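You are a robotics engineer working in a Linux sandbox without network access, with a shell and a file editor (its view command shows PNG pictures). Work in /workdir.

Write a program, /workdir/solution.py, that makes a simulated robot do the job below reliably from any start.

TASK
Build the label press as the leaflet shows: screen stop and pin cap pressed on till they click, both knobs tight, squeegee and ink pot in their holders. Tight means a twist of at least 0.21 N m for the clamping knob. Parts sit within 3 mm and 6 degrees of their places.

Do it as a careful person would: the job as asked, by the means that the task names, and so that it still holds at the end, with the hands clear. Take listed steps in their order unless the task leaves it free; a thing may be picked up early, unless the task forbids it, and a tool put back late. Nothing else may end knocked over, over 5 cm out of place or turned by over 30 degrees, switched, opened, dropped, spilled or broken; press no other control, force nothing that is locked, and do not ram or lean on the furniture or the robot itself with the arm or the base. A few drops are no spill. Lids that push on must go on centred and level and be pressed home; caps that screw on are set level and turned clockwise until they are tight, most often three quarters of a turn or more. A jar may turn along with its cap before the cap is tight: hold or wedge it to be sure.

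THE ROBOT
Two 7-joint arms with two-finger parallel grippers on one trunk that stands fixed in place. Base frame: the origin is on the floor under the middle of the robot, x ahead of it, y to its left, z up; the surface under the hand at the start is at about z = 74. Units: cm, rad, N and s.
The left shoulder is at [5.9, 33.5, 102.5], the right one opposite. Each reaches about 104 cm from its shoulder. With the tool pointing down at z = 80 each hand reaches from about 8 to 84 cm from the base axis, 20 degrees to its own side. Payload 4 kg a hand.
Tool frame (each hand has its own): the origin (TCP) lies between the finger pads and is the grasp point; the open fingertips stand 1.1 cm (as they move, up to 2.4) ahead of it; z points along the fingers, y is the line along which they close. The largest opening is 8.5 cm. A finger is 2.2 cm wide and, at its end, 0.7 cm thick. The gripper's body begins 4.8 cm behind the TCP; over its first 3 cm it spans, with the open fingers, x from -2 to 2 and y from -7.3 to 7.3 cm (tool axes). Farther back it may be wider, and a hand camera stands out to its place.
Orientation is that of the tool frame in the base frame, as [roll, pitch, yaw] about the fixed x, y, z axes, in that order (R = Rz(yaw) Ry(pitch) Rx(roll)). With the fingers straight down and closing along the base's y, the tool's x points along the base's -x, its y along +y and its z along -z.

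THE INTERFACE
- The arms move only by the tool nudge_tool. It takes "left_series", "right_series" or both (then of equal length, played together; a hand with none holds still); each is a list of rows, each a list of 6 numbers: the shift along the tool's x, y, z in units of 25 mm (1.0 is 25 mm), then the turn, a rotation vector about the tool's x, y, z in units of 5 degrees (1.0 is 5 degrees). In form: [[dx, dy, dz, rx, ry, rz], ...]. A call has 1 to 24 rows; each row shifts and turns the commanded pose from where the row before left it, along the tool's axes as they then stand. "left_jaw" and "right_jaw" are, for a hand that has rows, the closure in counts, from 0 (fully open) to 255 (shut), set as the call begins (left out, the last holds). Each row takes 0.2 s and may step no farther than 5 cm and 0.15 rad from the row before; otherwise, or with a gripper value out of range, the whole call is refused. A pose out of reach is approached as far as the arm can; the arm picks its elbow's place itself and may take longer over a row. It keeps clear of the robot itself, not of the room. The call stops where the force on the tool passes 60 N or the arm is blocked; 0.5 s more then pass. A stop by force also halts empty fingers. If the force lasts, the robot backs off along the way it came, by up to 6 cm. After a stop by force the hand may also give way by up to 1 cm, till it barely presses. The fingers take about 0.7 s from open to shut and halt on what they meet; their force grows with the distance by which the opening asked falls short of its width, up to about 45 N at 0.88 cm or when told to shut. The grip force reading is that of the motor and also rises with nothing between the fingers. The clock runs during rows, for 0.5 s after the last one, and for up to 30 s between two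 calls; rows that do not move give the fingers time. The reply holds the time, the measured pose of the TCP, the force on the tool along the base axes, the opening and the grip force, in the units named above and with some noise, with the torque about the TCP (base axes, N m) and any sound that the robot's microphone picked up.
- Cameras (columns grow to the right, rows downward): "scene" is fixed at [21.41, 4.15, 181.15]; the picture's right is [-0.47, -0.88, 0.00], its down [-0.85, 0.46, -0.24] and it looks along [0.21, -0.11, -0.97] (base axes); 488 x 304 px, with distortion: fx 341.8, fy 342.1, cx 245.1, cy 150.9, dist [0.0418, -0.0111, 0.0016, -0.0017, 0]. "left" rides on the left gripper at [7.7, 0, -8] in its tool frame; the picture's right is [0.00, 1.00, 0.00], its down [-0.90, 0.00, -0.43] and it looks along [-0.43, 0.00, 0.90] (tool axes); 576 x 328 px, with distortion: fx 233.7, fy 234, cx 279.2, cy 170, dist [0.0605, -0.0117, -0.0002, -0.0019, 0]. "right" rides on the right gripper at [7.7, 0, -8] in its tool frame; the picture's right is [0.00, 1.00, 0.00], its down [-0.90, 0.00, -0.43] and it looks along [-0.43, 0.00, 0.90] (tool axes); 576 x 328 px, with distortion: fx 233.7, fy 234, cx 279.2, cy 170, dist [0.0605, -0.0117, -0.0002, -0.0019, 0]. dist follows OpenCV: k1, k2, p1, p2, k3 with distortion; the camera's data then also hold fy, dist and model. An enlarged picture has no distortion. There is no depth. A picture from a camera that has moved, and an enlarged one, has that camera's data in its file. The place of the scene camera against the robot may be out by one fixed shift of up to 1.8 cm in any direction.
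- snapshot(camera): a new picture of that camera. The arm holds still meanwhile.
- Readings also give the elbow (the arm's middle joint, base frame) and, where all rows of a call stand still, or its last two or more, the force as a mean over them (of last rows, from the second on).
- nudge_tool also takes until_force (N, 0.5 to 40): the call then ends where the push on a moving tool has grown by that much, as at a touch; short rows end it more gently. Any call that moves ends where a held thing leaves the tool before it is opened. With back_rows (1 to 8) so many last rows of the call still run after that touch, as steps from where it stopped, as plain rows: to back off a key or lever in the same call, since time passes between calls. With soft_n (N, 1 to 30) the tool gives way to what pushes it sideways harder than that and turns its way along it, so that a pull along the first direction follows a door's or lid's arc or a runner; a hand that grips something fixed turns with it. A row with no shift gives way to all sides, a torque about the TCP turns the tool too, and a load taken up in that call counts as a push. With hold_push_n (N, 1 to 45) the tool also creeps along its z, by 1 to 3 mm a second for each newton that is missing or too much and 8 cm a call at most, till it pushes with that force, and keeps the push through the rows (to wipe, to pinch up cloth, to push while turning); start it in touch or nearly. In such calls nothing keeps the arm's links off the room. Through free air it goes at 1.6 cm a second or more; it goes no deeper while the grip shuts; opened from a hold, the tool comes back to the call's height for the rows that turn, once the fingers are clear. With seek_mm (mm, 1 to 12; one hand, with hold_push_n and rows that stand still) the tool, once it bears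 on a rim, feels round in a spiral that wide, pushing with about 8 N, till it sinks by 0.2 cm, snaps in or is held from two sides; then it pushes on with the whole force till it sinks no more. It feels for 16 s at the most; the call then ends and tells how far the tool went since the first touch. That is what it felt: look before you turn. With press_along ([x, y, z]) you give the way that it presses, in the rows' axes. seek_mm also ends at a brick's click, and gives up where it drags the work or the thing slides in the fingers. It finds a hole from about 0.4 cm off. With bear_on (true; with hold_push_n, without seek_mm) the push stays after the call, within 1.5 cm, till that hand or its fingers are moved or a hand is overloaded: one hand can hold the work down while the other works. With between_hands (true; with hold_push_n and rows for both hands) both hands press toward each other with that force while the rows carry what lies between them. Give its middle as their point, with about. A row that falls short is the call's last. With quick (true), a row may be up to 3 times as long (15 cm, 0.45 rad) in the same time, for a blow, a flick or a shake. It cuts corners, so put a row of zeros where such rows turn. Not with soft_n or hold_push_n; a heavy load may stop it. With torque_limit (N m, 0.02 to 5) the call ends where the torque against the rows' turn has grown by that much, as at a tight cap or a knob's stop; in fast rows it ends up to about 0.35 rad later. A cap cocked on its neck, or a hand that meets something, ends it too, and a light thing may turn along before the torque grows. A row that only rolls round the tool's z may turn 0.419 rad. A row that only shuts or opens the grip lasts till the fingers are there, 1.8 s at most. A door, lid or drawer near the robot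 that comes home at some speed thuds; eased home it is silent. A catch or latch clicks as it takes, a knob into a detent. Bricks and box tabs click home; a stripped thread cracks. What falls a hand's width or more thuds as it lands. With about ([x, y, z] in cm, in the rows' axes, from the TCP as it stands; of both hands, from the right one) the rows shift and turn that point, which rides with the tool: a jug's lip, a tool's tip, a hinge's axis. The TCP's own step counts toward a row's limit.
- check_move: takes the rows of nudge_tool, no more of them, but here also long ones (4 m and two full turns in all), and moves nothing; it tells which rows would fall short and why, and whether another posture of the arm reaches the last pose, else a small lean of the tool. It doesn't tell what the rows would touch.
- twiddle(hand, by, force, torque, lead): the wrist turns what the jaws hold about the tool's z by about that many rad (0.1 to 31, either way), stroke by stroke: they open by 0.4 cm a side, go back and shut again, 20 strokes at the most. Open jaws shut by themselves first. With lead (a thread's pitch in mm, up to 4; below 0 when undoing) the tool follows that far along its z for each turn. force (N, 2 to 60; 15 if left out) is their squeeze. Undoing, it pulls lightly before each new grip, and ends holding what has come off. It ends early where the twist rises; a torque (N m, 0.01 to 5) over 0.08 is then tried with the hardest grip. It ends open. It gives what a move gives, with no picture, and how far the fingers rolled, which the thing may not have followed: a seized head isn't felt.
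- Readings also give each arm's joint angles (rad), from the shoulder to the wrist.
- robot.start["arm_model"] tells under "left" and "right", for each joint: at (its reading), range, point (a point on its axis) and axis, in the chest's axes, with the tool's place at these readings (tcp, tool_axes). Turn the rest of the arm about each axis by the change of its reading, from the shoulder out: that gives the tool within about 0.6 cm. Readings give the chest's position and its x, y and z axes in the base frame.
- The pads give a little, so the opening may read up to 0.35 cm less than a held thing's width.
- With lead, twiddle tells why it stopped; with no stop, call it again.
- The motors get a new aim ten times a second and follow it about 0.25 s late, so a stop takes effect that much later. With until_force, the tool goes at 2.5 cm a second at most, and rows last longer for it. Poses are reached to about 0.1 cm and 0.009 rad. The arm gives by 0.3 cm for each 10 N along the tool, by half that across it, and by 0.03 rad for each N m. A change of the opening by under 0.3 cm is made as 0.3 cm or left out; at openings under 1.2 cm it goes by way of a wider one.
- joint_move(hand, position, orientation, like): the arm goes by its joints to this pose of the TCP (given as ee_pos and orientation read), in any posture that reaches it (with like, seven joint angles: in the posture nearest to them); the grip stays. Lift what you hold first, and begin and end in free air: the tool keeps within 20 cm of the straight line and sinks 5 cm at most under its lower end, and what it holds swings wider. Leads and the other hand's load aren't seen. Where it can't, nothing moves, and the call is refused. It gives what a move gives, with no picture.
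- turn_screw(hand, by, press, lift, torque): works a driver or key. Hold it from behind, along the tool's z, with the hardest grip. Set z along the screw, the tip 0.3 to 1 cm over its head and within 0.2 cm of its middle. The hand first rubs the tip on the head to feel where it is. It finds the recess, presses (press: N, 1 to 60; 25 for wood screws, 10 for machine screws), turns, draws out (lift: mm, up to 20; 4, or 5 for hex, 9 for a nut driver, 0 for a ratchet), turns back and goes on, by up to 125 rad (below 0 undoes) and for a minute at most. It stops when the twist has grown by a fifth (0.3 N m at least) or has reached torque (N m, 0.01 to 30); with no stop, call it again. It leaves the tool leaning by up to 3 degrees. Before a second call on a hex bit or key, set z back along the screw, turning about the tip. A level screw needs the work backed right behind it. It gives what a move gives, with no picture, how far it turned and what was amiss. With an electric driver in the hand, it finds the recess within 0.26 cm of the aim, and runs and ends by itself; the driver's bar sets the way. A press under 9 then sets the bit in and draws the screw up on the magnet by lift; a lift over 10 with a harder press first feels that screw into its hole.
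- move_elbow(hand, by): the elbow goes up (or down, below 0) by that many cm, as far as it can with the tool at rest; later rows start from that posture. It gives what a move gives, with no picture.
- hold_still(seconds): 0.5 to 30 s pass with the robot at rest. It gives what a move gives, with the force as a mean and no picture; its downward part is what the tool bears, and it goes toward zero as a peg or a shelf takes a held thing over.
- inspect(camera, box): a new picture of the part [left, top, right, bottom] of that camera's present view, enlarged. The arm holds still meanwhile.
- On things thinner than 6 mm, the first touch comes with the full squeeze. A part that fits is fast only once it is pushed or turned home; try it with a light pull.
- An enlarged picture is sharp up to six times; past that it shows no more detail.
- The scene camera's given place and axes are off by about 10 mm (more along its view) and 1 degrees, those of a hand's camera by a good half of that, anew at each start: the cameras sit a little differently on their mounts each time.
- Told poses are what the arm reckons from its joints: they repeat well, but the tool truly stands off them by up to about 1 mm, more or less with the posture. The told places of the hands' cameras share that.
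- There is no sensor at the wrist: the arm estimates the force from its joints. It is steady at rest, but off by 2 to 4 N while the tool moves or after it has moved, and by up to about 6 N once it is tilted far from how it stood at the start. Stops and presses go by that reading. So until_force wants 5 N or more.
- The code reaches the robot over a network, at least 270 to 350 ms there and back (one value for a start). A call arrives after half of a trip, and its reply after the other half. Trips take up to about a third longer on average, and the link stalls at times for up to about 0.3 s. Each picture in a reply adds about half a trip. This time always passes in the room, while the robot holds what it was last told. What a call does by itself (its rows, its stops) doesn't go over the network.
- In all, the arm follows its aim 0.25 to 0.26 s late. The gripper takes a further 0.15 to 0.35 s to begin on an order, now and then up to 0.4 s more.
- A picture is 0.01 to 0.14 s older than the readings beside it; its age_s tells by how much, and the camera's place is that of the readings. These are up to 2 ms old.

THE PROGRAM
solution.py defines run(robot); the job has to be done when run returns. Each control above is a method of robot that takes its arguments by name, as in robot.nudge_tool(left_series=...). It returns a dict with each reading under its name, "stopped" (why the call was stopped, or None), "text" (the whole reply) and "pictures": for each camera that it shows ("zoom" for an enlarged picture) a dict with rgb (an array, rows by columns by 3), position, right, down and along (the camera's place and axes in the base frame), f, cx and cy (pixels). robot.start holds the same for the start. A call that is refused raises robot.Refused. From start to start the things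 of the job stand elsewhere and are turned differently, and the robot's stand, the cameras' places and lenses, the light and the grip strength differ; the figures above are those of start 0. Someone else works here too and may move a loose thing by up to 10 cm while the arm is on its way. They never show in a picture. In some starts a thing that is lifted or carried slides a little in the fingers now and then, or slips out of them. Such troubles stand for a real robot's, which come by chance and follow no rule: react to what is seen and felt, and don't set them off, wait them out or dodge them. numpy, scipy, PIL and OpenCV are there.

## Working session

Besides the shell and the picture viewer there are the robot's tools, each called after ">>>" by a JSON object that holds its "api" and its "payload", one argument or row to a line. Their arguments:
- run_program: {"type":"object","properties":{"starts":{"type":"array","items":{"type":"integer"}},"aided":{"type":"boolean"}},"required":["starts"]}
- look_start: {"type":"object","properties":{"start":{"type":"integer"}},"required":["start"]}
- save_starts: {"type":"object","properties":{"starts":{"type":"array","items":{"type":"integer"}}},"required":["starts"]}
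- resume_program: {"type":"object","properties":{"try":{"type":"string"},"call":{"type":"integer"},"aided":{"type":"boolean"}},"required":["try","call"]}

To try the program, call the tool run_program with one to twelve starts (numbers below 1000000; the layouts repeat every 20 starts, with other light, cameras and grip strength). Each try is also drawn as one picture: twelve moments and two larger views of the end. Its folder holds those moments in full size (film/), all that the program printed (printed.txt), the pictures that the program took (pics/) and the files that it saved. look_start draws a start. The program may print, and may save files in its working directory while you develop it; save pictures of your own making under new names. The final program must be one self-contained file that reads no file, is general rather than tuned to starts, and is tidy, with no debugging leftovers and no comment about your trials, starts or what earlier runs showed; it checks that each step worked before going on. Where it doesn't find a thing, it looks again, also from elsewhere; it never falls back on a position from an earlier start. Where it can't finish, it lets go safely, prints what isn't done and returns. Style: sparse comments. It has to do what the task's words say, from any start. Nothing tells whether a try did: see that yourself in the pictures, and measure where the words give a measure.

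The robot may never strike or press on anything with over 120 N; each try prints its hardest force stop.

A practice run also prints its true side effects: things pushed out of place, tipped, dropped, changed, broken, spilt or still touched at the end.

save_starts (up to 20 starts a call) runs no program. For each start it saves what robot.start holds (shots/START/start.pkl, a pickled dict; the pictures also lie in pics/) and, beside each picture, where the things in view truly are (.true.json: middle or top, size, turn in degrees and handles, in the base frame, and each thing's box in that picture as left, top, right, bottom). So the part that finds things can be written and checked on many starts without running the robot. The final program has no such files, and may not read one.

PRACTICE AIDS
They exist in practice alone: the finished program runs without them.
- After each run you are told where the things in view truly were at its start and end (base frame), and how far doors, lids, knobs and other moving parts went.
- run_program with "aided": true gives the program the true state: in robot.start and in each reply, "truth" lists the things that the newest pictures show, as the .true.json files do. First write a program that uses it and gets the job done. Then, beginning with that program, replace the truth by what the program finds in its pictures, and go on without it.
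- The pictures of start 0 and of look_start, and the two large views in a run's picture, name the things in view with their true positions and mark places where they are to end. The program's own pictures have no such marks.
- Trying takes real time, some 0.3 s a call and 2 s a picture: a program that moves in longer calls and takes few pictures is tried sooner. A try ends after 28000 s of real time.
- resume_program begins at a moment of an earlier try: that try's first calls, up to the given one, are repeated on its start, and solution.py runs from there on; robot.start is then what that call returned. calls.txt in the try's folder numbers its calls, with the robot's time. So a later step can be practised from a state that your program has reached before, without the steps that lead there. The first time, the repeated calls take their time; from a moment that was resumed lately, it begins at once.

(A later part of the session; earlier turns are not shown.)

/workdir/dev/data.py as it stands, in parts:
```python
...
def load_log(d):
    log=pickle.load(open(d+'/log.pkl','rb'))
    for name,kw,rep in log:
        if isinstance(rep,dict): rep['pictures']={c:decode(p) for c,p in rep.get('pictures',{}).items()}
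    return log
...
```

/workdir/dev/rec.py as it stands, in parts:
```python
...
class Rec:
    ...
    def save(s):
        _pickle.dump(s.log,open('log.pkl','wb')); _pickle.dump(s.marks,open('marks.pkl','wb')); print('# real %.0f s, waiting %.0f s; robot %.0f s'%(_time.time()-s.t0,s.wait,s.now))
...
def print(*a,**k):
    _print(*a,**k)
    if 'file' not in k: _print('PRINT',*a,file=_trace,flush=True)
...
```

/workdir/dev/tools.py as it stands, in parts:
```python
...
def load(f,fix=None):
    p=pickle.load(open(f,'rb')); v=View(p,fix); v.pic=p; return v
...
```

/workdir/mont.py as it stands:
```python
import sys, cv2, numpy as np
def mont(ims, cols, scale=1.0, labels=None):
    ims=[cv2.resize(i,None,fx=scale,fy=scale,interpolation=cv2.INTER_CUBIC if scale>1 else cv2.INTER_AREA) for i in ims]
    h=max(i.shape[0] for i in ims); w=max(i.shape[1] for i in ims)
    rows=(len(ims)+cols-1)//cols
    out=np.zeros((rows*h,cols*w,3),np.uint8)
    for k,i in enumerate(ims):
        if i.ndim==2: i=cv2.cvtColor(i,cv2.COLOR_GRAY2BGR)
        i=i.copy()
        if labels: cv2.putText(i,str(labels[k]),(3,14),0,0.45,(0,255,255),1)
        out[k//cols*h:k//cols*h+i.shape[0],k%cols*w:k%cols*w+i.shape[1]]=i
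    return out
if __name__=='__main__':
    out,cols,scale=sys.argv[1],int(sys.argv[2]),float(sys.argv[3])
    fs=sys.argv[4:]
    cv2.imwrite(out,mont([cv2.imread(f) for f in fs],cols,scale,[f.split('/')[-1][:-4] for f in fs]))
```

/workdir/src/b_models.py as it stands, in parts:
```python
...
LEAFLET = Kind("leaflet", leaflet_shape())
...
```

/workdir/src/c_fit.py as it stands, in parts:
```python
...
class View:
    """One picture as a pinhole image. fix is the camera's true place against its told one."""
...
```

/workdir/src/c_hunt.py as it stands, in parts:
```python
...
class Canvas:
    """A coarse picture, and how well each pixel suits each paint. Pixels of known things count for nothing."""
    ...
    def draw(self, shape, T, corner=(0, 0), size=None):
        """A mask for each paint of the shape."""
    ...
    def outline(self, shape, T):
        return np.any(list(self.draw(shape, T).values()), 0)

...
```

```bash
cd /workdir; cat src/f_scene.py dev/rec.py dev/env.py dev/x_scan.py
```

```text
# ---------------------------------------------------------------- knowing the table

SPOTS = {"right": [(54, -20), (54, -55), (30, -58), (30, -20)], "left": [(54, 15), (30, 18)]}
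MORE_SPOTS = {"right": [(42, -38), (68, -40), (45, -76), (22, -40), (66, -14)], "left": [(42, 0), (68, 8), (44, 36), (22, 2), (22, 36)]}


class Scene:
    """The robot, and what it knows of the things on the table."""

    def __init__(self, robot):
        self.robot, self.state = robot, dict(robot.start)
        self.hands = self.left, self.right = Hand(self, "left"), Hand(self, "right")
        self.things, self.hints, self.upset = [], [], set()
        self.base = self.top = self.cells = None
        self.level = TABLE

    def call(self, name, **arguments):
        reply = getattr(self.robot, name)(**arguments)
        self.state.update(reply)
        return reply

    def other(self, hand):
        return self.left if hand is self.right else self.right

    def clearance(self, P, limit, skip=()):
        limit = min(limit, P[:, 2].min() - self.level)
        low, high = P.min(0), P.max(0)
        for thing in self.things:
            mid = thing.mid
            if thing not in skip and norm(mid - np.clip(mid, low, high)) < thing.shape.radius + limit:
                limit = thing.shape.distance(apply(inv(thing.T), P), limit)
        return limit

    def bodies(self, skip=()):
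        """Every known shape with its pose."""
        lying = [(thing.shape, thing.T) for thing in self.things if thing not in skip]
        return lying + [(hand.held.shape, hand.T @ hand.grip) for hand in self.hands if hand.held and hand.held not in skip]

    def near(self, point, reach, skip=()):
        return [(shape, T) for shape, T in self.bodies(skip) if norm(apply(T, shape.mid) - point) < reach + shape.radius]

    def free_spots(self, thing, most=9):
        size = thing.shape.radius
        room = cv2.distanceTransform(np.uint8((GRID[..., :2] @ self.top[:, :2].T + self.top[:, 2]).max(2) < -1), cv2.DIST_L2, 3)
        for other in self.things:
            if other is not thing:
                outline = ConvexHull(other.corners[:, :2]).equations
                room = np.minimum(room, (GRID[..., :2] @ outline[:, :2].T + outline[:, 2]).max(2))
        reach = [abs(np.linalg.norm(GRID[..., :2] - hand.arm.shoulder[:2], axis=2) - 50) for hand in self.hands]
        merit = np.where(room > size + 2, np.minimum(room - size, 7) - 0.15 * np.maximum(*reach) - np.clip(np.minimum(*reach) - 12, 0, None), -99)
        spots = []
        while len(spots) < most and merit.max() > -15:
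            spots.append(GRID[np.unravel_index(merit.argmax(), merit.shape)][:2])
            merit[np.linalg.norm(GRID[..., :2] - spots[-1], axis=2) < 11] = -99
        return spots

    def make_way(self, hand):
        self.park(self.other(hand))

    def park(self, hand):
        if not hand.parked:
            hand.travel(frame([34, hand.side * 60, 106], rot(Z * rad(180 + hand.side * 40)) @ DOWN), alone=False)
            hand.parked = True

    def view_from(self, hand, poses, costs, alone=True):
        """Goes to the easiest of these poses that works."""
        costs = hand.arm.ease(poses)[0] + costs
        for k in costs.argsort()[:min(4, np.isfinite(costs).sum())]:
            if self.clearance(hand.skin(poses[k], OPEN), 2, [hand.held]) >= 2:
                try:
                    if alone:
                        self.make_way(hand)
                    if hand.can_reach(poses[k]):
                        hand.travel(poses[k], None if hand.held else OPEN, alone=alone)
                        return True
                except Dropped:
                    raise
                except Trouble:
                    continue
        return False

    def look_at(self, hand, spot, distance, swerve=0.0):
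        point = np.array([*spot[:2], self.level])
        out = math.atan2(*(point - hand.arm.shoulder)[1::-1])
        ways = list(itertools.product((swerve, out + swerve), np.radians([0, 10, 20, 30, 40, -10, -20, -30])))
        return self.view_from(hand, [hand.looking(point, distance, *way) for way in ways],
                              np.array([2 * abs(tilt) + 0.2 * abs(azimuth - swerve) for azimuth, tilt in ways]))

    def nearest_hand(self, point):
        return min(self.hands, key=lambda hand: norm(point[:2] - hand.arm.shoulder[:2]))

    def survey(self):
        """Finds the base and the leaflet, tunes both cameras on the base, then finds the parts."""
        views, found = [], None
        for spots in (SPOTS, MORE_SPOTS):
            for hand in (self.left, self.right):
                mine = [hand.picture() for spot in spots[hand.name] if self.look_at(hand, spot, 42)]
                if hand.tint is None:
                    hand.tint = table_tint([hand.first, *mine])
                for view in mine:
                    view.tint = hand.tint
                views += mine
            found = max(filter(None, map(find_base, views)), key=lambda fit: fit.support * fit.count, default=None)
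            if found and found.support > 0.3:
                break
        else:
            raise Trouble("the base is not to be seen")
        self.base = Thing(BASE, frame([*found.T[:2, 3], TABLE], rot(Z * heading(found.T))))
        self.chart(views)
        self.level = np.mean([self.tune(hand) for hand in (self.right, self.left)])
        self.chart(views)
        for hand in (self.left, self.right):
            for spot in SPOTS[hand.name]:
                if self.look_at(hand, spot, 42):
                    self.observe(hand)
        self.follow_hints()

    def chart(self, views):
        cells = survey_map(views)
        self.top = ConvexHull(GRID[cv2.erode(np.uint8(cells > 0), np.ones((3, 3))) > 0][:, :2]).equations - (0, 0, 1)
        leaflet = find_leaflet(cells, views)
        self.things = [self.base] + ([] if leaflet is None else [Thing(LEAFLET, leaflet)])

    def tune(self, hand):
        """Learns how the camera sits on the hand, from views of the base from several sides."""
        point = apply(self.base.T, (0, 0, 1))
        out = math.atan2(*(point - hand.arm.shoulder)[1::-1])
        views = []
        for distance, azimuth, tilt, roll in ((32, 0, 10, -80), (24, -75, 26, 0), (30, 0, 50, 0), (22, 0, 15, 0), (24, 75, 26, 0), (32, 0, 10, 80)):
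            leans = [(k, lean) for k in (1, 0.8, 0.6) for lean in (0, 12, 24, -12, -24)]
            poses = [frame(point, rot(rot(Z * out) @ Y * -rad(lean))) @ frame(-point)
                     @ hand.looking(point, distance, out + k * rad(azimuth), rad(tilt), k * rad(roll)) for k, lean in leans]
            if self.view_from(hand, poses, np.array([4 * (1 - k) + abs(lean) / 20 for k, lean in leans])):
                views.append(hand.picture(self.base.corners, 0.5))
        fit = calibrate(BASE.shape, self.base.T, views) if len(views) > 2 else None
        note("tune", hand.name, len(views), fit and (round(fit.support, 2), gap(self.base.T, fit.T).round(3), fit.sigma[6:].round(3)), hand.fix[:3, 3].round(2))  #dev
        if fit is None or fit.support < 0.35:
            raise Trouble(f"the {hand.name} camera can't be tuned on the base")
        self.base.T = frame(fit.T[:3, 3], rot(Z * heading(fit.T)))
        return fit.T[2, 3]

    def move_base(self, T):
        move = T @ inv(self.base.T)
        for thing in self.things:
            if thing.fitted or thing is self.base:
                thing.T = move @ thing.T

    def levels_at(self, point):
        x, y, _ = abs(apply(inv(self.base.T), point))
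        outside = max(x - 11.5, y - 13.3)
        return [self.level] * int(outside > -3) + [self.level + PLATE] * int(outside < 3)

    def sought(self):
        """The kinds that an unknown patch may be."""
        kinds = [kind for kind in PARTS if sum(t.kind is kind and t.fitted for t in self.things) < kind.count]
        known = {thing.kind for thing in self.things}
        return kinds + [STAND] * (STAND not in known) + [CRADLE, FULL_CRADLE] * (CRADLE not in known)

    def add(self, thing, view):
        if thing.kind is FULL_CRADLE:
            parts = [Thing(CRADLE, thing.T), Thing(PIN, thing.T @ PIN_IN_CRADLE)]
            parts[1].quality, parts[1].cradled = thing.quality, True
        else:
            parts = [thing]
        if thing.kind is CAP:
            thing.T = mouth_first(thing.T, view)
        note("found", thing.name, thing.mid.round(2), round(math.degrees(heading(thing.T))), thing.T[2, :3].round(2), round(thing.quality, 2))  #dev
        self.things += parts
        return parts

    def observe(self, hand, reach=38.0):
        """Forgets things that have gone from their places in this view, and looks closely at what is new."""
        view = hand.picture()
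        centre = view.on_level((view.w / 2, view.h / 2), self.level)
        canvas = Canvas(view, centre, 8, top=self.top)
        for thing in list(self.things):
            if thing.kind.pinches and not thing.fitted and norm(thing.mid - centre) < reach:
                clear = view.open_to(apply(thing.T, thing.shape.P[::9]), self.near(thing.mid, 12, [thing])).mean()
                if clear > 0.75 and canvas.judge(thing.shape, thing.T)[0] < -0.1:
                    note("gone", thing.name)  #dev
                    self.forget(thing)
        for shape, T in self.bodies():
            canvas.cover(shape, T, 3)
        rim = cv2.dilate(np.uint8(~Canvas(view, centre, 8).free), np.ones((9, 9)), borderValue=1) > 0
        for blob in canvas.blobs(self.level):
            outline = canvas.footprint(blob, self.level + 1)
            spot = outline.mean(0)
            if norm(spot - centre) > reach or np.ptp(outline, axis=0).max() > 40 or not (blob & canvas.free).any():
                continue
            found = [] if (blob & rim).any() else self.study(hand, outline)
            for thing in found:
                canvas.cover(thing.shape, thing.T, 3)
            if not found:
                self.hints.append(spot)

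    def study(self, hand, outline):
        """Names the things within this outline, from an enlarged picture."""
        spot, found = outline.mean(0), []
        view = hand.picture(outline, 2.5)
        canvas = Canvas(view, spot, 7, self.bodies(), self.top)
        area = np.zeros(canvas.free.shape, np.uint8)
        cv2.fillConvexPoly(area, cv2.convexHull(np.int32(canvas.view.pixels(outline))), 1)
        area = cv2.dilate(area, np.ones((7, 7))) > 0
        for _ in range(3):
            patch = np.any([blob & area for blob in canvas.blobs(self.level, 0.8)] + [area & False], 0)
            thing = canvas.identify(self.sought(), patch, self.levels_at(spot), self.upset, self.near(spot, 10))
            if thing is None or self.clearance(apply(thing.T, thing.shape.P[::3]), 0) < -0.45:
                break
            found += self.add(thing, view)
            canvas.cover(thing.shape, thing.T, 3)
        return found

    def forget(self, thing):
        self.things.remove(thing)
        self.hints.append(thing.mid)

    def loose(self, kind):
        return sorted((t for t in self.things if t.kind is kind and not t.fitted), key=lambda t: -t.quality)

    def follow_hints(self, kind=None):
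        """Looks at the places where something unknown showed, till the kind is found."""
        seen = []
        while self.hints and len(seen) < 8 and not (kind and self.loose(kind)):
            spot = self.hints.pop()
            explained = not kind and self.clearance(np.array([[*spot[:2], self.level + 1.2]]), 1.1) < 1.1
            if not explained and all(norm((spot - other)[:2]) > 6 for other in seen):
                seen.append(spot)
                hand = self.nearest_hand(spot)
                note("hint", spot.round(1))  #dev
                if self.look_at(hand, spot, 34):
                    self.observe(hand, 24)

    def locate(self, kind):
        """A loose thing of this kind. Looks for one if none is known."""
        self.follow_hints(kind)
        for spots, distance, swerve in ((SPOTS, 42, 0), (MORE_SPOTS, 36, 0), (SPOTS, 36, 0.9), (MORE_SPOTS, 36, -0.9)):
            for hand in self.hands:
                for spot in spots[hand.name]:
                    if self.loose(kind):
                        return self.loose(kind)[0]
                    if self.look_at(hand, spot, distance, swerve):
                        self.observe(hand)
            self.follow_hints(kind)
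            self.upset.add(kind)
        if not self.loose(kind):
            raise Lost(f"the {kind.name} is not to be found")
        return self.loose(kind)[0]


# ---- development recorder
import pickle as _pickle, time as _time, traceback as _tb
np.set_printoptions(precision=3,suppress=True,linewidth=200)
_trace=open('trace.txt','w'); _job=[None]; _rec=[None]
def note(*a):
    print(*a,file=_trace,flush=True)
class Rec:
    def __init__(s,robot):
        s._r=robot; s.start=robot.start; s.Refused=robot.Refused; s.log=[('start',{},s._strip(robot.start))]; s.n=0; s.t0=_time.time(); s.wait=0; s.now=robot.start['t']; s.marks={}
    def _strip(s,rep):
        rep=dict(rep)
        rep['pictures']={c:{**p,'rgb':cv2.imencode('.png',p['rgb'])[1]} for c,p in rep.get('pictures',{}).items()}
        return rep
    def __getattr__(s,name):
        f=getattr(s._r,name)
        def g(**kw):
            t=_time.time()
            try: rep=f(**kw)
            except s.Refused as e:
                s.log.append((name,kw,str(e))); note('   # REFUSED',name,e); raise
            s.wait+=_time.time()-t
            s.n+=1; s.log.append((name,kw,s._strip(rep))); s.now=rep.get('t',s.now)
            show(s.n,name,kw,rep)
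            j=_job[0]
            if j is not None and name in('inspect','snapshot'):
                s.marks[len(s.log)-1]=dict(n=s.n,things=[(t.name,t.T.copy(),t.fitted) for t in j.things],fix={h.name:h.fix.copy() for h in j.hands},tint={h.name:h.tint for h in j.hands},held={h.name:(h.held.name,h.grip.copy()) for h in j.hands if h.held},mount={h.name:h.mount for h in j.hands},level=j.level,top=j.top)
            return rep
        return g
    def save(s):
        _pickle.dump(s.log,open('log.pkl','wb')); _pickle.dump(s.marks,open('marks.pkl','wb')); print('# real %.0f s, waiting %.0f s; robot %.0f s'%(_time.time()-s.t0,s.wait,s.now))
def show(n,name,kw,rep):
    if name=='check_move':
        if 'short' in rep['text']: note('   #',n,'check',rep['text'][:260])
        return
    if name in('inspect','snapshot'): note('   #',n,name[:4],kw.get('camera'),kw.get('box','')); return
    hs=[h for h in('left','right') if h+'_series' in kw or kw.get('hand')==h]
    o={k:(np.round(v,2).tolist() if not isinstance(v,(str,bool)) else v) for k,v in kw.items() if 'series' not in k and k not in('hand','like','position','orientation')}
    known=('t:','left_','right_','chest','left joints','right joints')
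    extra=[l for l in rep['text'].split('\n') if not l.startswith(known)]
    note('   #',n,rep['t'],name[:5],*[f"{h[0]}{len(kw.get(h+'_series',[]))} {rep[h+'_ee_pos']} F{rep[h+'_force']} w{rep[h+'_opening']}" for h in hs],o or '',' | '.join(extra)[:400])
_print=print
def print(*a,**k):
    _print(*a,**k)
    if 'file' not in k: _print('PRINT',*a,file=_trace,flush=True)
_init=Scene.__init__
def _init2(s,robot):
    _init(s,robot); _job[0]=s
Scene.__init__=_init2
_run=run
def run(robot):
    r=_rec[0]=Rec(robot)
    try: _run(r)
    except Exception: print(_tb.format_exc())
    finally: r.save()
import glob as _g
note=lambda *a:None
for _f in sorted(_g.glob('/workdir/src/*.py')): exec(compile(open(_f).read(),_f,'exec'))
for _f in ('tools','data'): exec(compile(open(f'/workdir/dev/{_f}.py').read(),_f,'exec'))
np.set_printoptions(precision=3,suppress=True,linewidth=170)
def run(robot):
    job=Scene(robot); job.survey()
    print({k.name:len(job.loose(k)) for k in PARTS if len(job.loose(k))!=k.count},[t.name for t in job.things if not t.kind.pinches])
    _pickle.dump(dict(things=[(t.name,t.T,t.quality) for t in job.things],top=job.top,level=job.level,start={k:v for k,v in robot.start.items()}),open('world.pkl','wb'))
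```

```bash
cd /workdir; ls runs; ls runs/008_start31; cat runs/008_start31/trace.txt | cut -c1-220; cat dev/tools.py dev/data.py
```

```text
002_start0
003_start0
004_start0
005_start0
006_start21
007_start20
007_start22
007_start23
007_start24
007_start25
007_start26
007_start27
007_start28
007_start29
007_start32
007_start34
007_start37
008_start25
008_start30
008_start31
calls.txt
film
film.png
log.pkl
marks.pkl
pics
printed.txt
solution.py
trace.txt
world.pkl
   # 2 5.8 nudge r24 [34.85, -55.61, 106.29] F[0.5, 2.3, 1.4] w8.53  
   # 3 7.2 nudge r3 [34.03, -59.93, 106.09] F[1.7, 1.6, -0.7] w8.53  
   # 6 13.1 nudge l22 [50.44, 15.1, 105.45] F[-2.1, -0.8, -0.5] w8.53 {'left_jaw': 0} 
   # 7 snap left 
   # 10 16.3 nudge l6 [26.54, 17.95, 105.48] F[-0.2, -1.6, -1.3] w8.53 {'left_jaw': 0} 
   # 11 snap left 
   # 13 20.5 nudge l9 [34.12, 59.88, 106.2] F[-0.3, 1.4, -1.0] w8.53  
   # 16 24.7 nudge r10 [50.57, -20.18, 105.4] F[1.0, 4.5, -0.5] w8.53 {'right_jaw': 0} 
   # 17 snap right 
   # 20 29.0 nudge r8 [50.47, -54.69, 105.23] F[-0.1, 2.7, -1.3] w8.53 {'right_jaw': 0} 
   # 21 snap right 
   # 24 32.9 nudge r6 [26.37, -58.19, 105.29] F[1.3, 5.2, 0.4] w8.53 {'right_jaw': 0} 
   # 25 snap right 
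   # 28 36.4 nudge r8 [26.39, -20.01, 105.45] F[-0.5, 3.4, 0.0] w8.53 {'right_jaw': 0} 
   # 29 snap right 
   # 31 check right hand would fall short: row 24 (row 24: joint 6, 7 at its end (1 is at the shoulder); short by 0.6 cm and 0.14 rad; another posture of the arm reaches the last pose)
   # 32 check right hand would fall short: row 23, 24 (row 23: joint 6, 7 at its end (1 is at the shoulder); short by 0.1 cm and 0.052 rad; another posture of the arm reaches the last pose)
   # 33 check right hand would fall short: row 24 (row 24: joint 6, 7 at its end (1 is at the shoulder); short by 0.4 cm and 0.157 rad; another posture of the arm reaches the last pose)
   # 34 check right hand would fall short: row 24 (row 24: joint 6, 7 at its end (1 is at the shoulder); short by 0.6 cm and 0.14 rad; another posture of the arm reaches the last pose)
   # 35 check right hand would fall short: row 23, 24 (row 23: joint 6, 7 at its end (1 is at the shoulder); short by 0.1 cm and 0.052 rad; another posture of the arm reaches the last pose)
   # 36 44.1 nudge r1 [26.38, -19.96, 105.45] F[-1.0, 2.9, -0.4] w8.53 {'right_jaw': 0} 
   # 37 49.6 joint r0 [42.49, -22.88, 101.98] F[0.3, -0.7, -0.3] w8.53  
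   # 38 50.8 nudge r2 [42.4, -22.78, 95.9] F[-0.1, -0.4, -0.4] w8.53  
   # 39 insp right [104, 67, 451, 265]
   # 42 57.6 nudge r20 [39.85, -10.54, 85.52] F[1.6, 4.2, -0.6] w8.53 {'right_jaw': 0} 
   # 43 insp right [34, 55, 512, 328]
   # 46 61.9 nudge r11 [43.55, -18.59, 86.83] F[0.8, 2.3, 1.6] w8.53 {'right_jaw': 0} 
   # 47 insp right [2, 0, 573, 325]
   # 50 66.1 nudge r11 [46.2, -26.99, 85.37] F[-1.5, -0.7, -0.2] w8.53 {'right_jaw': 0} 
   # 51 insp right [64, 67, 494, 312]
   # 54 72.7 nudge r21 [39.94, -16.22, 96.03] F[0.8, 4.8, -1.2] w8.53 {'right_jaw': 0} 
   # 55 insp right [79, 56, 501, 296]
tune right 5 (np.float64(0.74), array([ 0.393, -0.822, -0.046,  0.   ,  0.001, -0.   ]), array([0.011, 0.011, 0.009, 0.   , 0.   , 0.001])) [-0.32 -0.03 -1.24]
   # 57 77.1 nudge r10 [34.09, -60.06, 106.0] F[-0.2, 1.4, 0.4] w8.53  
   # 60 84.4 nudge l17 [40.0, -17.32, 95.91] F[-2.4, -1.8, -2.0] w8.53 {'left_jaw': 0} 
   # 61 insp left [53, 43, 489, 291]
   # 64 91.0 nudge l20 [50.97, -11.75, 85.49] F[-1.1, 2.6, -3.2] w8.53 {'left_jaw': 0} 
   # 65 insp left [36, 52, 520, 328]
   # 68 95.0 nudge l10 [38.59, -9.52, 90.91] F[-2.4, 0.5, -3.0] w8.53 {'left_jaw': 0} 
   # 69 insp left [52, 73, 498, 327]
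   # 72 99.3 nudge l3 [43.14, -15.63, 86.21] F[-0.6, 1.1, -0.8] w8.53 {'left_jaw': 0} 
   # 73 insp left [0, 0, 576, 328]
   # 74 check left hand would fall short: row 3 (row 3: the arm would meet the other arm; short by 1.1 cm and 0.175 rad; no clear posture reaches the last pose from here; it does with the tool turned by [-0.157, -0.07, -
   # 75 check left hand would fall short: row 3 (row 3: the arm would meet the other arm; short by 0.5 cm and 0.087 rad; no clear posture reaches the last pose from here; it does with the tool turned by [-0.017, -0.244, 
   # 76 check left hand would fall short: row 3 (row 3: the arm would meet the robot's body; short by 0.9 cm and 0.122 rad; another posture of the arm reaches the last pose)
   # 77 check left hand would fall short: row 7 (row 7: the arm would meet the robot's body; short by 1.0 cm and 0.14 rad; another posture of the arm reaches the last pose)
   # 78 check left hand would fall short: row 8 (row 8: the arm would meet the robot's body; short by 1.6 cm and 0.087 rad; another posture of the arm reaches the last pose)
   # 80 106.4 nudge l19 [36.79, -20.12, 85.42] F[-4.3, -2.2, -0.7] w8.53 {'left_jaw': 0} 
   # 81 insp left [12, 30, 534, 328]
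   # 82 check left hand would fall short: row 5, 6 (row 5: joint 7 at its end (1 is at the shoulder); short by 1.6 cm and 0.279 rad; another posture of the arm reaches the last pose)
   # 83 check left hand would fall short: row 14, 15, 16, 17, 18 (row 14: joint 7 at its end (1 is at the shoulder); short by 0.8 cm and 0.14 rad; another posture of the arm reaches the last pose)
   # 85 113.6 nudge l24 [44.08, -14.48, 94.22] F[0.6, -0.4, -3.2] w8.53 {'left_jaw': 0} 
   # 86 115.5 nudge l5 [45.62, -13.31, 95.96] F[0.3, 1.9, -2.0] w8.53 {'left_jaw': 0} 
   # 87 insp left [64, 43, 517, 301]
tune left 6 (np.float64(0.62), array([-0.033,  0.33 , -0.077, -0.001,  0.002,  0.012]), array([0.012, 0.011, 0.011, 0.   , 0.   , 0.001])) [0.87 0.39 0.13]
   # 88 check left hand would fall short: row 4, 5 (row 4: joint 5, 7 at its end (1 is at the shoulder); short by 2.7 cm and 0.227 rad; another posture of the arm reaches the last pose)
   # 90 123.8 nudge l24 [49.64, 10.11, 103.75] F[-1.8, -1.4, -1.3] w8.53 {'left_jaw': 0} 
   # 91 125.6 nudge l5 [50.56, 14.9, 105.37] F[-1.9, -0.9, -2.3] w8.53 {'left_jaw': 0} 
   # 92 snap left 
   # 93 insp left [133, 227, 295, 319]
found platen [36.87 25.15 74.9 ] 89 [-0. -0.  1.] 1.81
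   # 94 insp left [222, 95, 344, 165]
found pin in its cradle [61.48 13.57 75.67] -88 [ 0. -0.  1.] 1.08
   # 95 insp left [120, 108, 246, 180]
found squeegee [58.64 31.19 74.81] -100 [ 1. -0.  0.] 1.46
   # 96 insp left [249, 5, 391, 86]
found clamp bar [76.05  7.6  74.46] 147 [ 0. -0.  1.] 1.26
   # 97 insp left [321, 0, 448, 72]
   # 98 insp left [255, 248, 355, 305]
found platen post [36.65  9.9  75.9 ] 49 [0. 0. 1.] 0.98
   # 99 insp left [368, 75, 468, 132]
found screen stop [65.84 -9.04 74.86] -33 [ 1. -0. -0.] 1.22
   # 102 135.8 nudge l6 [26.54, 18.03, 105.38] F[-0.3, -1.0, -0.5] w8.53 {'left_jaw': 0} 
   # 103 snap left 
   # 104 insp left [338, 24, 456, 91]
found hinge block [48.93 -2.   77.61] 112 [-0. -0.  1.] 1.41
   # 105 insp left [318, 61, 414, 116]
found stand [45.07  2.32 74.86] 1 [-0.  0.  1.] 1.1
   # 106 insp left [323, 113, 419, 168]
found platen post [35.47  2.66 75.91] 4 [ 0. -0.  1.] 1.07
   # 108 142.6 nudge l9 [34.14, 59.88, 106.07] F[-1.4, 0.4, -1.2] w8.53  
   # 111 146.1 nudge r9 [50.34, -19.89, 105.24] F[1.2, 2.2, -0.8] w8.53 {'right_jaw': 0} 
   # 112 snap right 
   # 113 insp right [395, 57, 542, 141]
found press head [ 65.19 -52.18  75.58] 125 [-0. -0.  1.] 1.21
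   # 114 insp right [303, 76, 399, 131]
found hinge block [ 64.31 -31.73  77.61] 25 [ 0. -0.  1.] 1.62
   # 115 insp right [264, 82, 360, 136]
found pin cap [ 64.41 -25.65  74.91] 92 [-0. -0.  1.] 1.36
   # 118 152.9 nudge r8 [50.54, -54.87, 105.19] F[1.6, 2.9, 0.6] w8.53 {'right_jaw': 0} 
   # 119 snap right 
   # 120 insp right [209, 265, 305, 319]
found knob [ 32.41 -50.36  75.06] 15 [ 0. -0.  1.] 1.22
   # 121 insp right [172, 0, 268, 54]
found screen stop [ 78.87 -43.68  74.87] -39 [1. 0. 0.] 1.14
   # 124 158.3 nudge r6 [26.39, -57.91, 105.25] F[0.0, 2.2, -0.7] w8.53 {'right_jaw': 0} 
   # 125 snap right 
   # 126 insp right [94, 7, 342, 148]
found screen [ 46.27 -46.7   74.59] -90 [ 0. -0.  1.] 1.54
   # 127 insp right [103, 64, 199, 118]
found knob [ 43.48 -35.13  75.06] 0 [0. 0. 1.] 1.14
   # 130 163.9 nudge r8 [26.53, -19.92, 105.17] F[0.9, 3.9, -1.2] w8.53 {'right_jaw': 0} 
   # 131 snap right 
hint [ 45.  -46.6  74.9]
   # 134 168.7 nudge r7 [41.42, -46.71, 97.16] F[1.1, 3.0, 0.1] w8.53 {'right_jaw': 0} 
   # 135 snap right 
hint [77.6 -2.6 74.9]
   # 136 check right hand would fall short: row 3 (row 3: joint 1 at its end (1 is at the shoulder); short by 5.3 cm and 0.0 rad; another posture of the arm reaches the last pose)
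   # 137 check right hand would fall short: row 11, 12 (row 11: joint 1 at its end (1 is at the shoulder); short by 0.7 cm and 0.0 rad; another posture of the arm reaches the last pose)
   # 139 174.7 nudge r17 [74.07, -2.64, 97.4] F[0.1, 3.7, 0.2] w8.53 {'right_jaw': 0} 
   # 140 snap right 
PRINT {'screen stop': 2, 'platen post': 2, 'ink pot': 0} ['base', 'leaflet', 'cradle', 'stand']
PRINT # real 211 s, waiting 193 s; robot 175 s
import pickle,sys,glob,json,time
sys.path.insert(0,'/workdir')
from mont import mont
def load(f,fix=None):
    p=pickle.load(open(f,'rb')); v=View(p,fix); v.pic=p; return v
def draw(v,items,scale=2,im=None,gain=1.0):
    if im is None: im=cv2.resize(np.clip(v.rgb[:,:,::-1]*gain,0,255).astype(np.uint8),None,fx=scale,fy=scale,interpolation=cv2.INTER_CUBIC)
    for shape,T in items:
        k=v.visible(shape,T,most=5000)
        for q in v.pixels(apply(T,shape.P[k])):
            cv2.circle(im,(int(((q[0]+.5)*scale-.5)*16),int(((q[1]+.5)*scale-.5)*16)),14,(0,255,255) if shape is not None else 0,-1,cv2.LINE_AA,4)
    return im
def fitdims(build,par,free,Ts,groups,spreads,prior=None,cam=False,perview=0.03):
    """groups: list of view lists, one per pose in Ts"""
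    par=dict(par); Ts=list(Ts)
    nv=sum(len(g) for g in groups)
    for sp in spreads:
        sh=build(par); n=len(free); N=n+6*len(Ts)+6+3*nv
        dP=[]
        for f in free:
            s2=build({**par,f:par[f]+1e-5})
            if len(s2.P)!=len(sh.P): s2=build({**par,f:par[f]-1e-5}); dP.append((sh.P-s2.P)/1e-5)
            else: dP.append((s2.P-sh.P)/1e-5)
        H=np.zeros((N,N)); b=np.zeros(N); got=tot=0; iv=0
        H[range(n),range(n)]=1/max(sp,0.1)**2*0.3
        c0=n+6*len(Ts)
        H[range(c0,c0+6),range(c0,c0+6)]=1/np.square([.6]*3+[.012]*3) if cam else 1e12
        for gi,(T,g) in enumerate(zip(Ts,groups)):
            o=n+6*gi; pr=np.array(prior if prior is not None else [9,9,.003,.002,.002,9])
            H[range(o,o+6),range(o,o+6)]=1/pr**2
            for v in g:
                k=v.visible(sh,T,most=1500); iv+=1
                o2=c0+6+3*(iv-1); H[range(o2,o2+3),range(o2,o2+3)]=1/perview**2
                if not hasattr(v,'off'): v.off=np.zeros(3)
                b[o2:o2+3]=-v.off/perview**2
                if len(k)<4: continue
                r,w,J,Jc=v.pull(sh,shifted(T,v.off),k,sp); got+=w.sum(); tot+=sh.weight[k].sum()
                A=np.zeros((len(k),N)); A[:,o:o+6]=J; A[:,c0:c0+6]=Jc; A[:,o2:o2+3]=J[:,:3]
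                for i in range(n): A[:,i]=(J[:,:3]*(dP[i][k]@T[:3,:3].T)).sum(1)
                w=w/max(.06,sp)**2; H+=A.T@(A*w[:,None]); b+=A.T@(w*r)
        d=np.linalg.solve(H,b)
        for i,f in enumerate(free): par[f]+=d[i]
        Ts=[nudged(T,d[n+6*gi:n+6*gi+6]) for gi,T in enumerate(Ts)]
        iv=0
        for g in groups:
            for v in g: v.off=v.off+d[c0+6+3*iv:c0+9+3*iv]; iv+=1
        if cam: fx=groups[0][0].fix; fx[:]=fx@frame(d[c0:c0+3],rot(d[c0+3:c0+6]))
    print('support %.2f'%(got/tot),{k:round(float(par[k]),3) for k in free})
    for T in Ts: print('  pose',T[:3,3].round(3),np.degrees(Rotation.from_matrix(T[:3,:3]).as_euler('xyz')).round(2))
    return par,Ts
import pickle,glob,sys,time
sys.path.insert(0,'/workdir')
from mont import mont
def decode(p):
    return {**p,'rgb':cv2.imdecode(p['rgb'],1)}
def load_log(d):
    log=pickle.load(open(d+'/log.pkl','rb'))
    for name,kw,rep in log:
        if isinstance(rep,dict): rep['pictures']={c:decode(p) for c,p in rep.get('pictures',{}).items()}
    return log
def shots_of(log):
    """list of dict(hand,pic,kind,rep,kw)"""
    out=[]; st={}
    for n,(name,kw,rep) in enumerate(log):
        if not isinstance(rep,dict): continue
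        st={**st,**rep}
        for c,p in rep['pictures'].items():
            out.append(dict(hand=kw.get('camera',c),pic=p,kind=name,rep=st,kw=kw,n=n))
    return out
SURVEYS=sorted(glob.glob('/workdir/runs/00[67]_start*'),key=lambda s:int(s.split('start')[1]))
def save(name,ims,cols,scale=1,labels=None):
    cv2.imwrite('/workdir/view/'+name,mont(ims,cols,scale,labels))
```

View /workdir/start0/pics/000_scene.png

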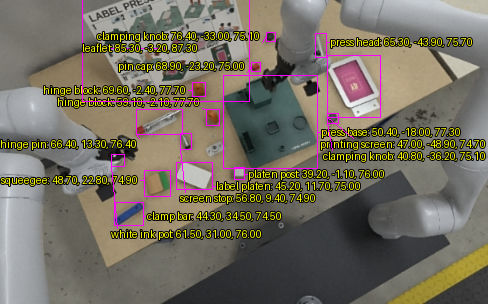

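```bash
cd /workdir; cat runs/008_start31/printed.txt | cut -c1-2500; ls runs/008_start31/pics | head -80 | tr '\n' ' '; ls shots/11/pics; python3 -c "
import json
for t in json.load(open('shots/11/pics/000_scene.true.json')): print(t)
" 2>&1 | cut -c1-200
```

```text
{'screen stop': 2, 'platen post': 2, 'ink pot': 0} ['base', 'leaflet', 'cradle', 'stand']
# real 211 s, waiting 193 s; robot 175 s
000_left.json 000_left.png 000_right.json 000_right.png 000_scene.json 000_scene.png 009_left.json 009_left.png 013_left.json 013_left.png 020_right.json 020_right.png 025_right.json 025_right.png 030_right.json 030_right.png 034_right.json 034_right.png 046_zoom.json 046_zoom.png 051_zoom.json 051_zoom.png 055_zoom.json 055_zoom.png 060_zoom.json 060_zoom.png 065_zoom.json 065_zoom.png 072_zoom.json 072_zoom.png 077_zoom.json 077_zoom.png 081_zoom.json 081_zoom.png 086_zoom.json 086_zoom.png 095_zoom.json 095_zoom.png 103_zoom.json 103_zoom.png 109_left.json 109_left.png 110_zoom.json 110_zoom.png 111_zoom.json 111_zoom.png 112_zoom.json 112_zoom.png 113_zoom.json 113_zoom.png 114_zoom.json 114_zoom.png 116_zoom.json 116_zoom.png 117_zoom.json 117_zoom.png 121_left.json 121_left.png 122_zoom.json 122_zoom.png 123_zoom.json 123_zoom.png 124_zoom.json 124_zoom.png 132_right.json 132_right.png 133_zoom.json 133_zoom.png 134_zoom.json 134_zoom.png 135_zoom.json 135_zoom.png 139_right.json 139_right.png 140_zoom.json 140_zoom.png 142_zoom.json 142_zoom.png 146_right.json 146_right.png 000_left.json
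000_left.png
000_left.true.json
000_right.json
000_right.png
000_right.true.json
000_scene.json
000_scene.png
000_scene.true.json
time_s
things
```

```bash
cd /workdir; python3 -c "
import json
for t in json.load(open('shots/11/pics/000_scene.true.json'))['things']: print(t)
" 2>&1 | cut -c1-200; cat mont.py; python3 - <<'E'
import sys; sys.path.insert(0,'/workdir')
import cv2
from mont import mont
d='runs/008_start31/pics/'
fs=['109_left','114_zoom','116_zoom','117_zoom','121_left','124_zoom','139_right','142_zoom']
cv2.imwrite('view/a.png',mont([cv2.resize(cv2.imread(d+f+'.png'),(576,328)) for f in fs],3,1,fs))
E
```

```text
{'name': 'press base', 'centre': [45.5, -18.6, 77.3], 'size': [23.0, 26.6, 6.6], 'yaw': -86.0, 'tilt': 0, 'foot_top_z': [74.0, 80.6], 'box': [230, 127, 318, 213]}
{'name': 'platen post', 'centre': [35.3, 2.5, 76.0], 'size': [3.0, 3.0, 4.0], 'yaw': -176.0, 'tilt': 0, 'foot_top_z': [74.0, 78.0], 'box': [220, 207, 232, 220]}
{'name': 'label platen', 'centre': [37.1, 25.1, 75.0], 'size': [5.6, 10.0, 2.0], 'yaw': -91.0, 'tilt': 0, 'foot_top_z': [74.0, 76.0], 'box': [149, 216, 172, 249]}
{'name': 'hinge block', 'centre': [48.8, -2.3, 77.7], 'size': [1.6, 3.2, 7.4], 'yaw': 111.0, 'tilt': 0, 'foot_top_z': [74.0, 81.4], 'box': [221, 164, 232, 178]}
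{'name': 'hinge block', 'centre': [64.3, -31.4, 77.7], 'size': [1.6, 3.2, 7.4], 'yaw': -155.0, 'tilt': 0, 'foot_top_z': [74.0, 81.4]}
{'name': 'press head', 'centre': [65.2, -51.8, 75.7], 'size': [9.0, 6.5, 3.4], 'yaw': 125.0, 'tilt': 0, 'foot_top_z': [74.0, 77.4], 'box': [330, 76, 351, 96]}
{'name': 'hinge pin', 'centre': [61.4, 13.4, 76.4], 'size': [2.3, 2.3, 15.6], 'yaw': 0.0, 'tilt': 90, 'foot_top_z': [75.0, 77.7], 'box': [151, 146, 194, 165]}
{'name': 'printing screen', 'centre': [46.3, -46.6, 74.7], 'size': [12.0, 20.0, 1.4], 'yaw': -90.0, 'tilt': 0, 'foot_top_z': [74.0, 75.4], 'box': [324, 128, 371, 169]}
{'name': 'clamp bar', 'centre': [76.1, 7.2, 74.5], 'size': [9.0, 2.2, 1.1], 'yaw': -34.0, 'tilt': 0, 'foot_top_z': [74.0, 75.1], 'box': [172, 103, 185, 127]}
{'name': 'squeegee', 'centre': [58.8, 30.9, 74.9], 'size': [1.8, 6.0, 6.4], 'yaw': -108.0, 'tilt': 90, 'foot_top_z': [74.0, 75.8]}
{'name': 'white ink pot', 'centre': [37.2, 10.1, 76.0], 'size': [4.0, 4.0, 4.0], 'yaw': -127.0, 'tilt': 0, 'foot_top_z': [74.0, 78.0], 'box': [196, 209, 209, 222]}
{'name': 'pin cap', 'centre': [64.4, -25.4, 75.0], 'size': [2.0, 2.3, 2.2], 'yaw': 92.0, 'tilt': 90, 'foot_top_z': [74.0, 76.0], 'box': [268, 110, 275, 117]}
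{'name': 'screen stop', 'centre': [65.7, -9.3, 74.9], 'size': [1.9, 1.9, 5.3], 'yaw': 153.0, 'tilt': 90, 'foot_top_z': [74.0, 75.9], 'box': [227, 117, 233, 132]}
{'name': 'clamping knob', 'centre': [43.4, -35.0, 75.1], 'size': [2.9, 2.9, 2.3], 'yaw': 90.0, 'tilt': 0, 'foot_top_z': [74.0, 76.3], 'box': [314, 151, 323, 160]}
{'name': 'clamping knob', 'centre': [32.5, -50.2, 75.1], 'size': [2.9, 2.9, 2.3], 'yaw': -111.0, 'tilt': 0, 'foot_top_z': [74.0, 76.3], 'box': [367, 165, 376, 173]}
import sys, cv2, numpy as np
def mont(ims, cols, scale=1.0, labels=None):
    ims=[cv2.resize(i,None,fx=scale,fy=scale,interpolation=cv2.INTER_CUBIC if scale>1 else cv2.INTER_AREA) for i in ims]
    h=max(i.shape[0] for i in ims); w=max(i.shape[1] for i in ims)
    rows=(len(ims)+cols-1)//cols
    out=np.zeros((rows*h,cols*w,3),np.uint8)
    for k,i in enumerate(ims):
        if i.ndim==2: i=cv2.cvtColor(i,cv2.COLOR_GRAY2BGR)
        i=i.copy()
        if labels: cv2.putText(i,str(labels[k]),(3,14),0,0.45,(0,255,255),1)
        out[k//cols*h:k//cols*h+i.shape[0],k%cols*w:k%cols*w+i.shape[1]]=i
    return out
if __name__=='__main__':
    out,cols,scale=sys.argv[1],int(sys.argv[2]),float(sys.argv[3])
    fs=sys.argv[4:]
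    cv2.imwrite(out,mont([cv2.imread(f) for f in fs],cols,scale,[f.split('/')[-1][:-4] for f in fs]))
```

View /workdir/view/a.png

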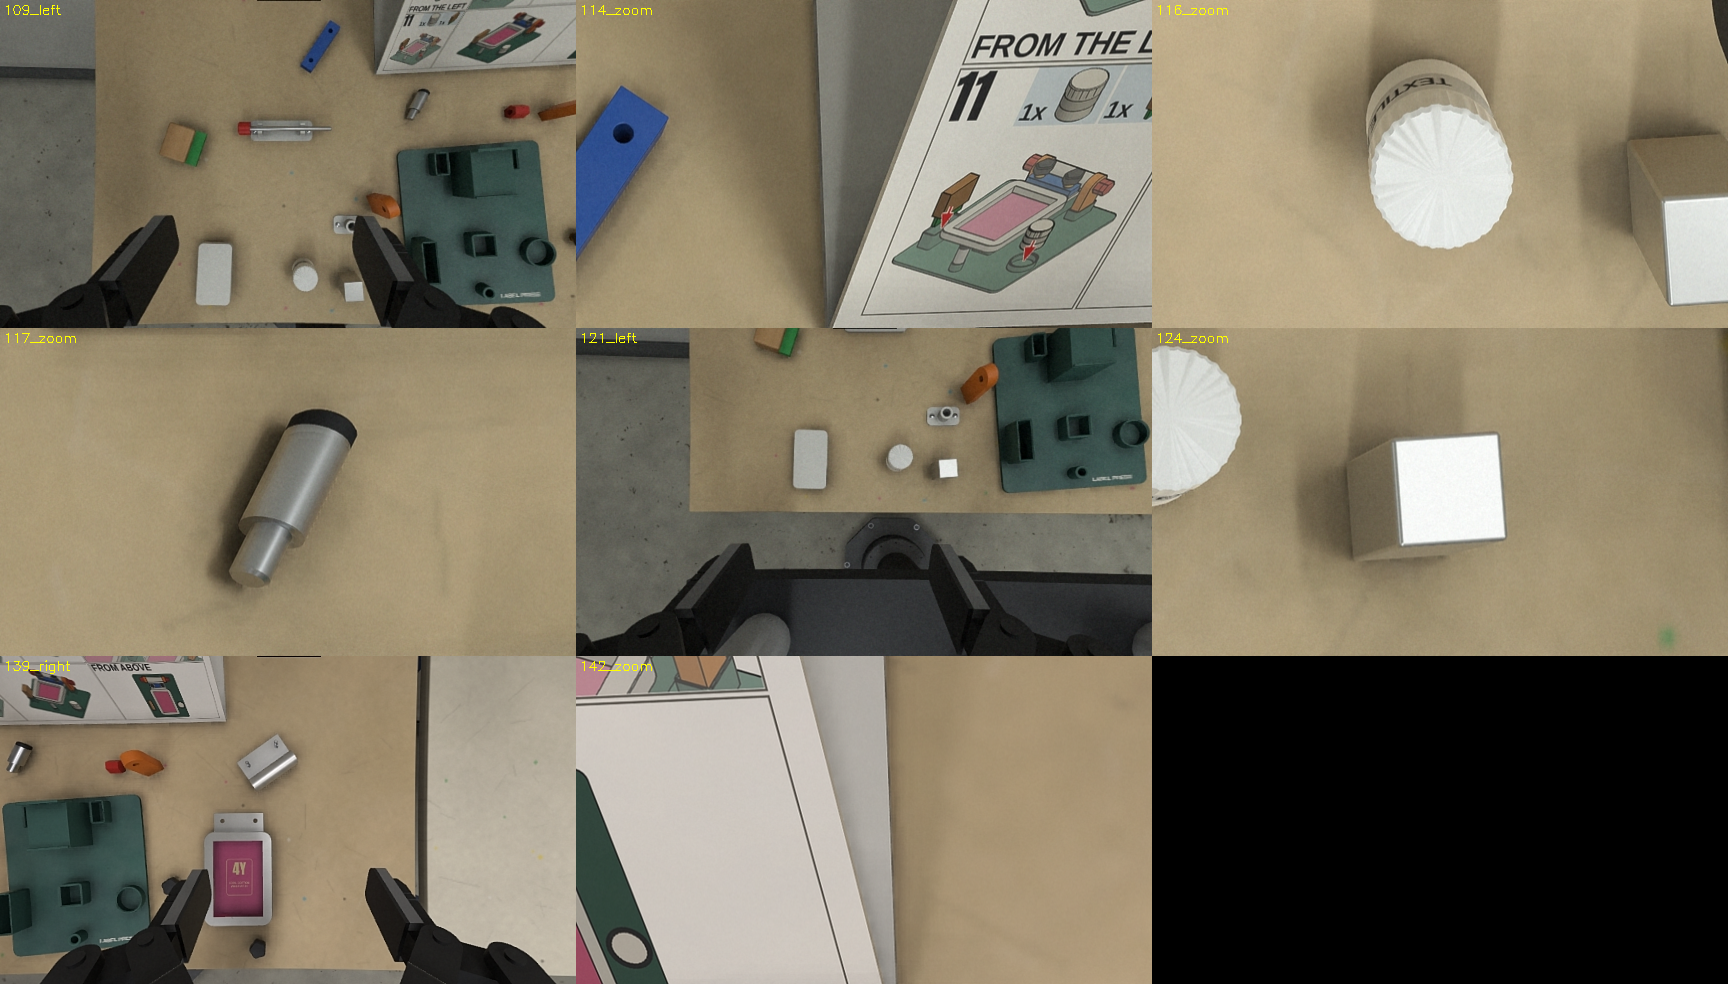

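```bash
cd /workdir; head -12 runs/008_start31/calls.txt | cut -c1-160; tail -3 runs/008_start31/calls.txt | cut -c1-160; python3 - <<'E'
import pickle
log=pickle.load(open('runs/008_start31/log.pkl','rb'))
print([k for k in log[0][2]]); print(log[2][2]['text']); print([k for k in log[2][2]])
E
cat > /tmp/t1.py <<'E'
exec(open('/workdir/dev/env.py').read())
d='/workdir/runs/008_start31'
log=load_log(d); marks=pickle.load(open(d+'/marks.pkl','rb'))
ims=[]
for n in (92,97,112,119,121):
    m=marks[n]; kw=log[n][1]; h=kw['camera']; pic=list(log[n][2]['pictures'].values())[0]
    v=View(pic,m['fix'][h]); T=[T for nm,T,f in m['things'] if nm=='leaflet'][0]
    c=Canvas.__new__(Canvas); c.view=v; c.free=v.valid
    im=draw(v,[(LEAFLET.shape,T)],1); o=c.outline(LEAFLET.shape,T); im[o]=im[o]*0.7+(0,0,70)
    ims.append(im)
save('a.png',ims,3)
E
python3 /tmp/t1.py
```

```text
1 0.2 s check_move
2 5.8 s nudge_tool
3 7.2 s nudge_tool
4 7.5 s check_move
5 7.8 s check_move
6 13.1 s nudge_tool
7 13.4 s snapshot
8 13.8 s check_move
9 14.2 s check_move
10 16.3 s nudge_tool
11 16.6 s snapshot
12 17.1 s check_move
138 170.3 s check_move
139 174.7 s nudge_tool
140 175.1 s snapshot
['stopped', 'text', 't', 'left_ee_pos', 'left_orientation', 'left_force', 'left_torque', 'left_opening', 'left_grasp_force', 'left_joint angles', 'left_elbow', 'right_ee_pos', 'right_orientation', 'right_force', 'right_torque', 'right_opening', 'right_grasp_force', 'right_joint angles', 'right_elbow', 'chest position', 'chest axes', 'pictures', 'arm_model']
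t: 5.8
left_ee_pos: [47.96, 25.74, 103.29]
left_orientation: [-3.14, 0.002, -3.138]
left_force: [-0.6, -0.2, -1.1]
left_torque: [0.06, -0.07, 0.03]
left_opening: 8.53
left_grasp_force: 0.0
left_joint angles: [2.447, -0.815, 1.478, 1.578, 0.813, 1.632, 2.194]
left_elbow: [29.92, 51.5, 131.8]
right_ee_pos: [34.85, -55.61, 106.29]
right_orientation: [-3.141, 0.002, -0.274]
right_force: [0.5, 2.3, 1.4]
right_torque: [-0.39, -0.03, 0.03]
right_opening: 8.53
right_grasp_force: 0.2
right_joint angles: [-1.107, 0.178, -0.525, 1.634, 0.091, 1.356, 0.295]
right_elbow: [8.6, -39.71, 143.91]
right joints allow a turn about the tool's z of: [3.491, -3.84]
chest position: [-0.0, -0.0, 102.48]
chest axes: [[1.0, 0.0, 0.0], [0.0, 1.0, 0.0], [0.0, 0.0, 1.0]]
['stopped', 'text', 't', 'left_ee_pos', 'left_orientation', 'left_force', 'left_torque', 'left_opening', 'left_grasp_force', 'left_joint angles', 'left_elbow', 'right_ee_pos', 'right_orientation', 'right_force', 'right_torque', 'right_opening', 'right_grasp_force', 'right_joint angles', 'right_elbow', "right joints allow a turn about the tool's z of", 'chest position', 'chest axes', 'pictures']
```

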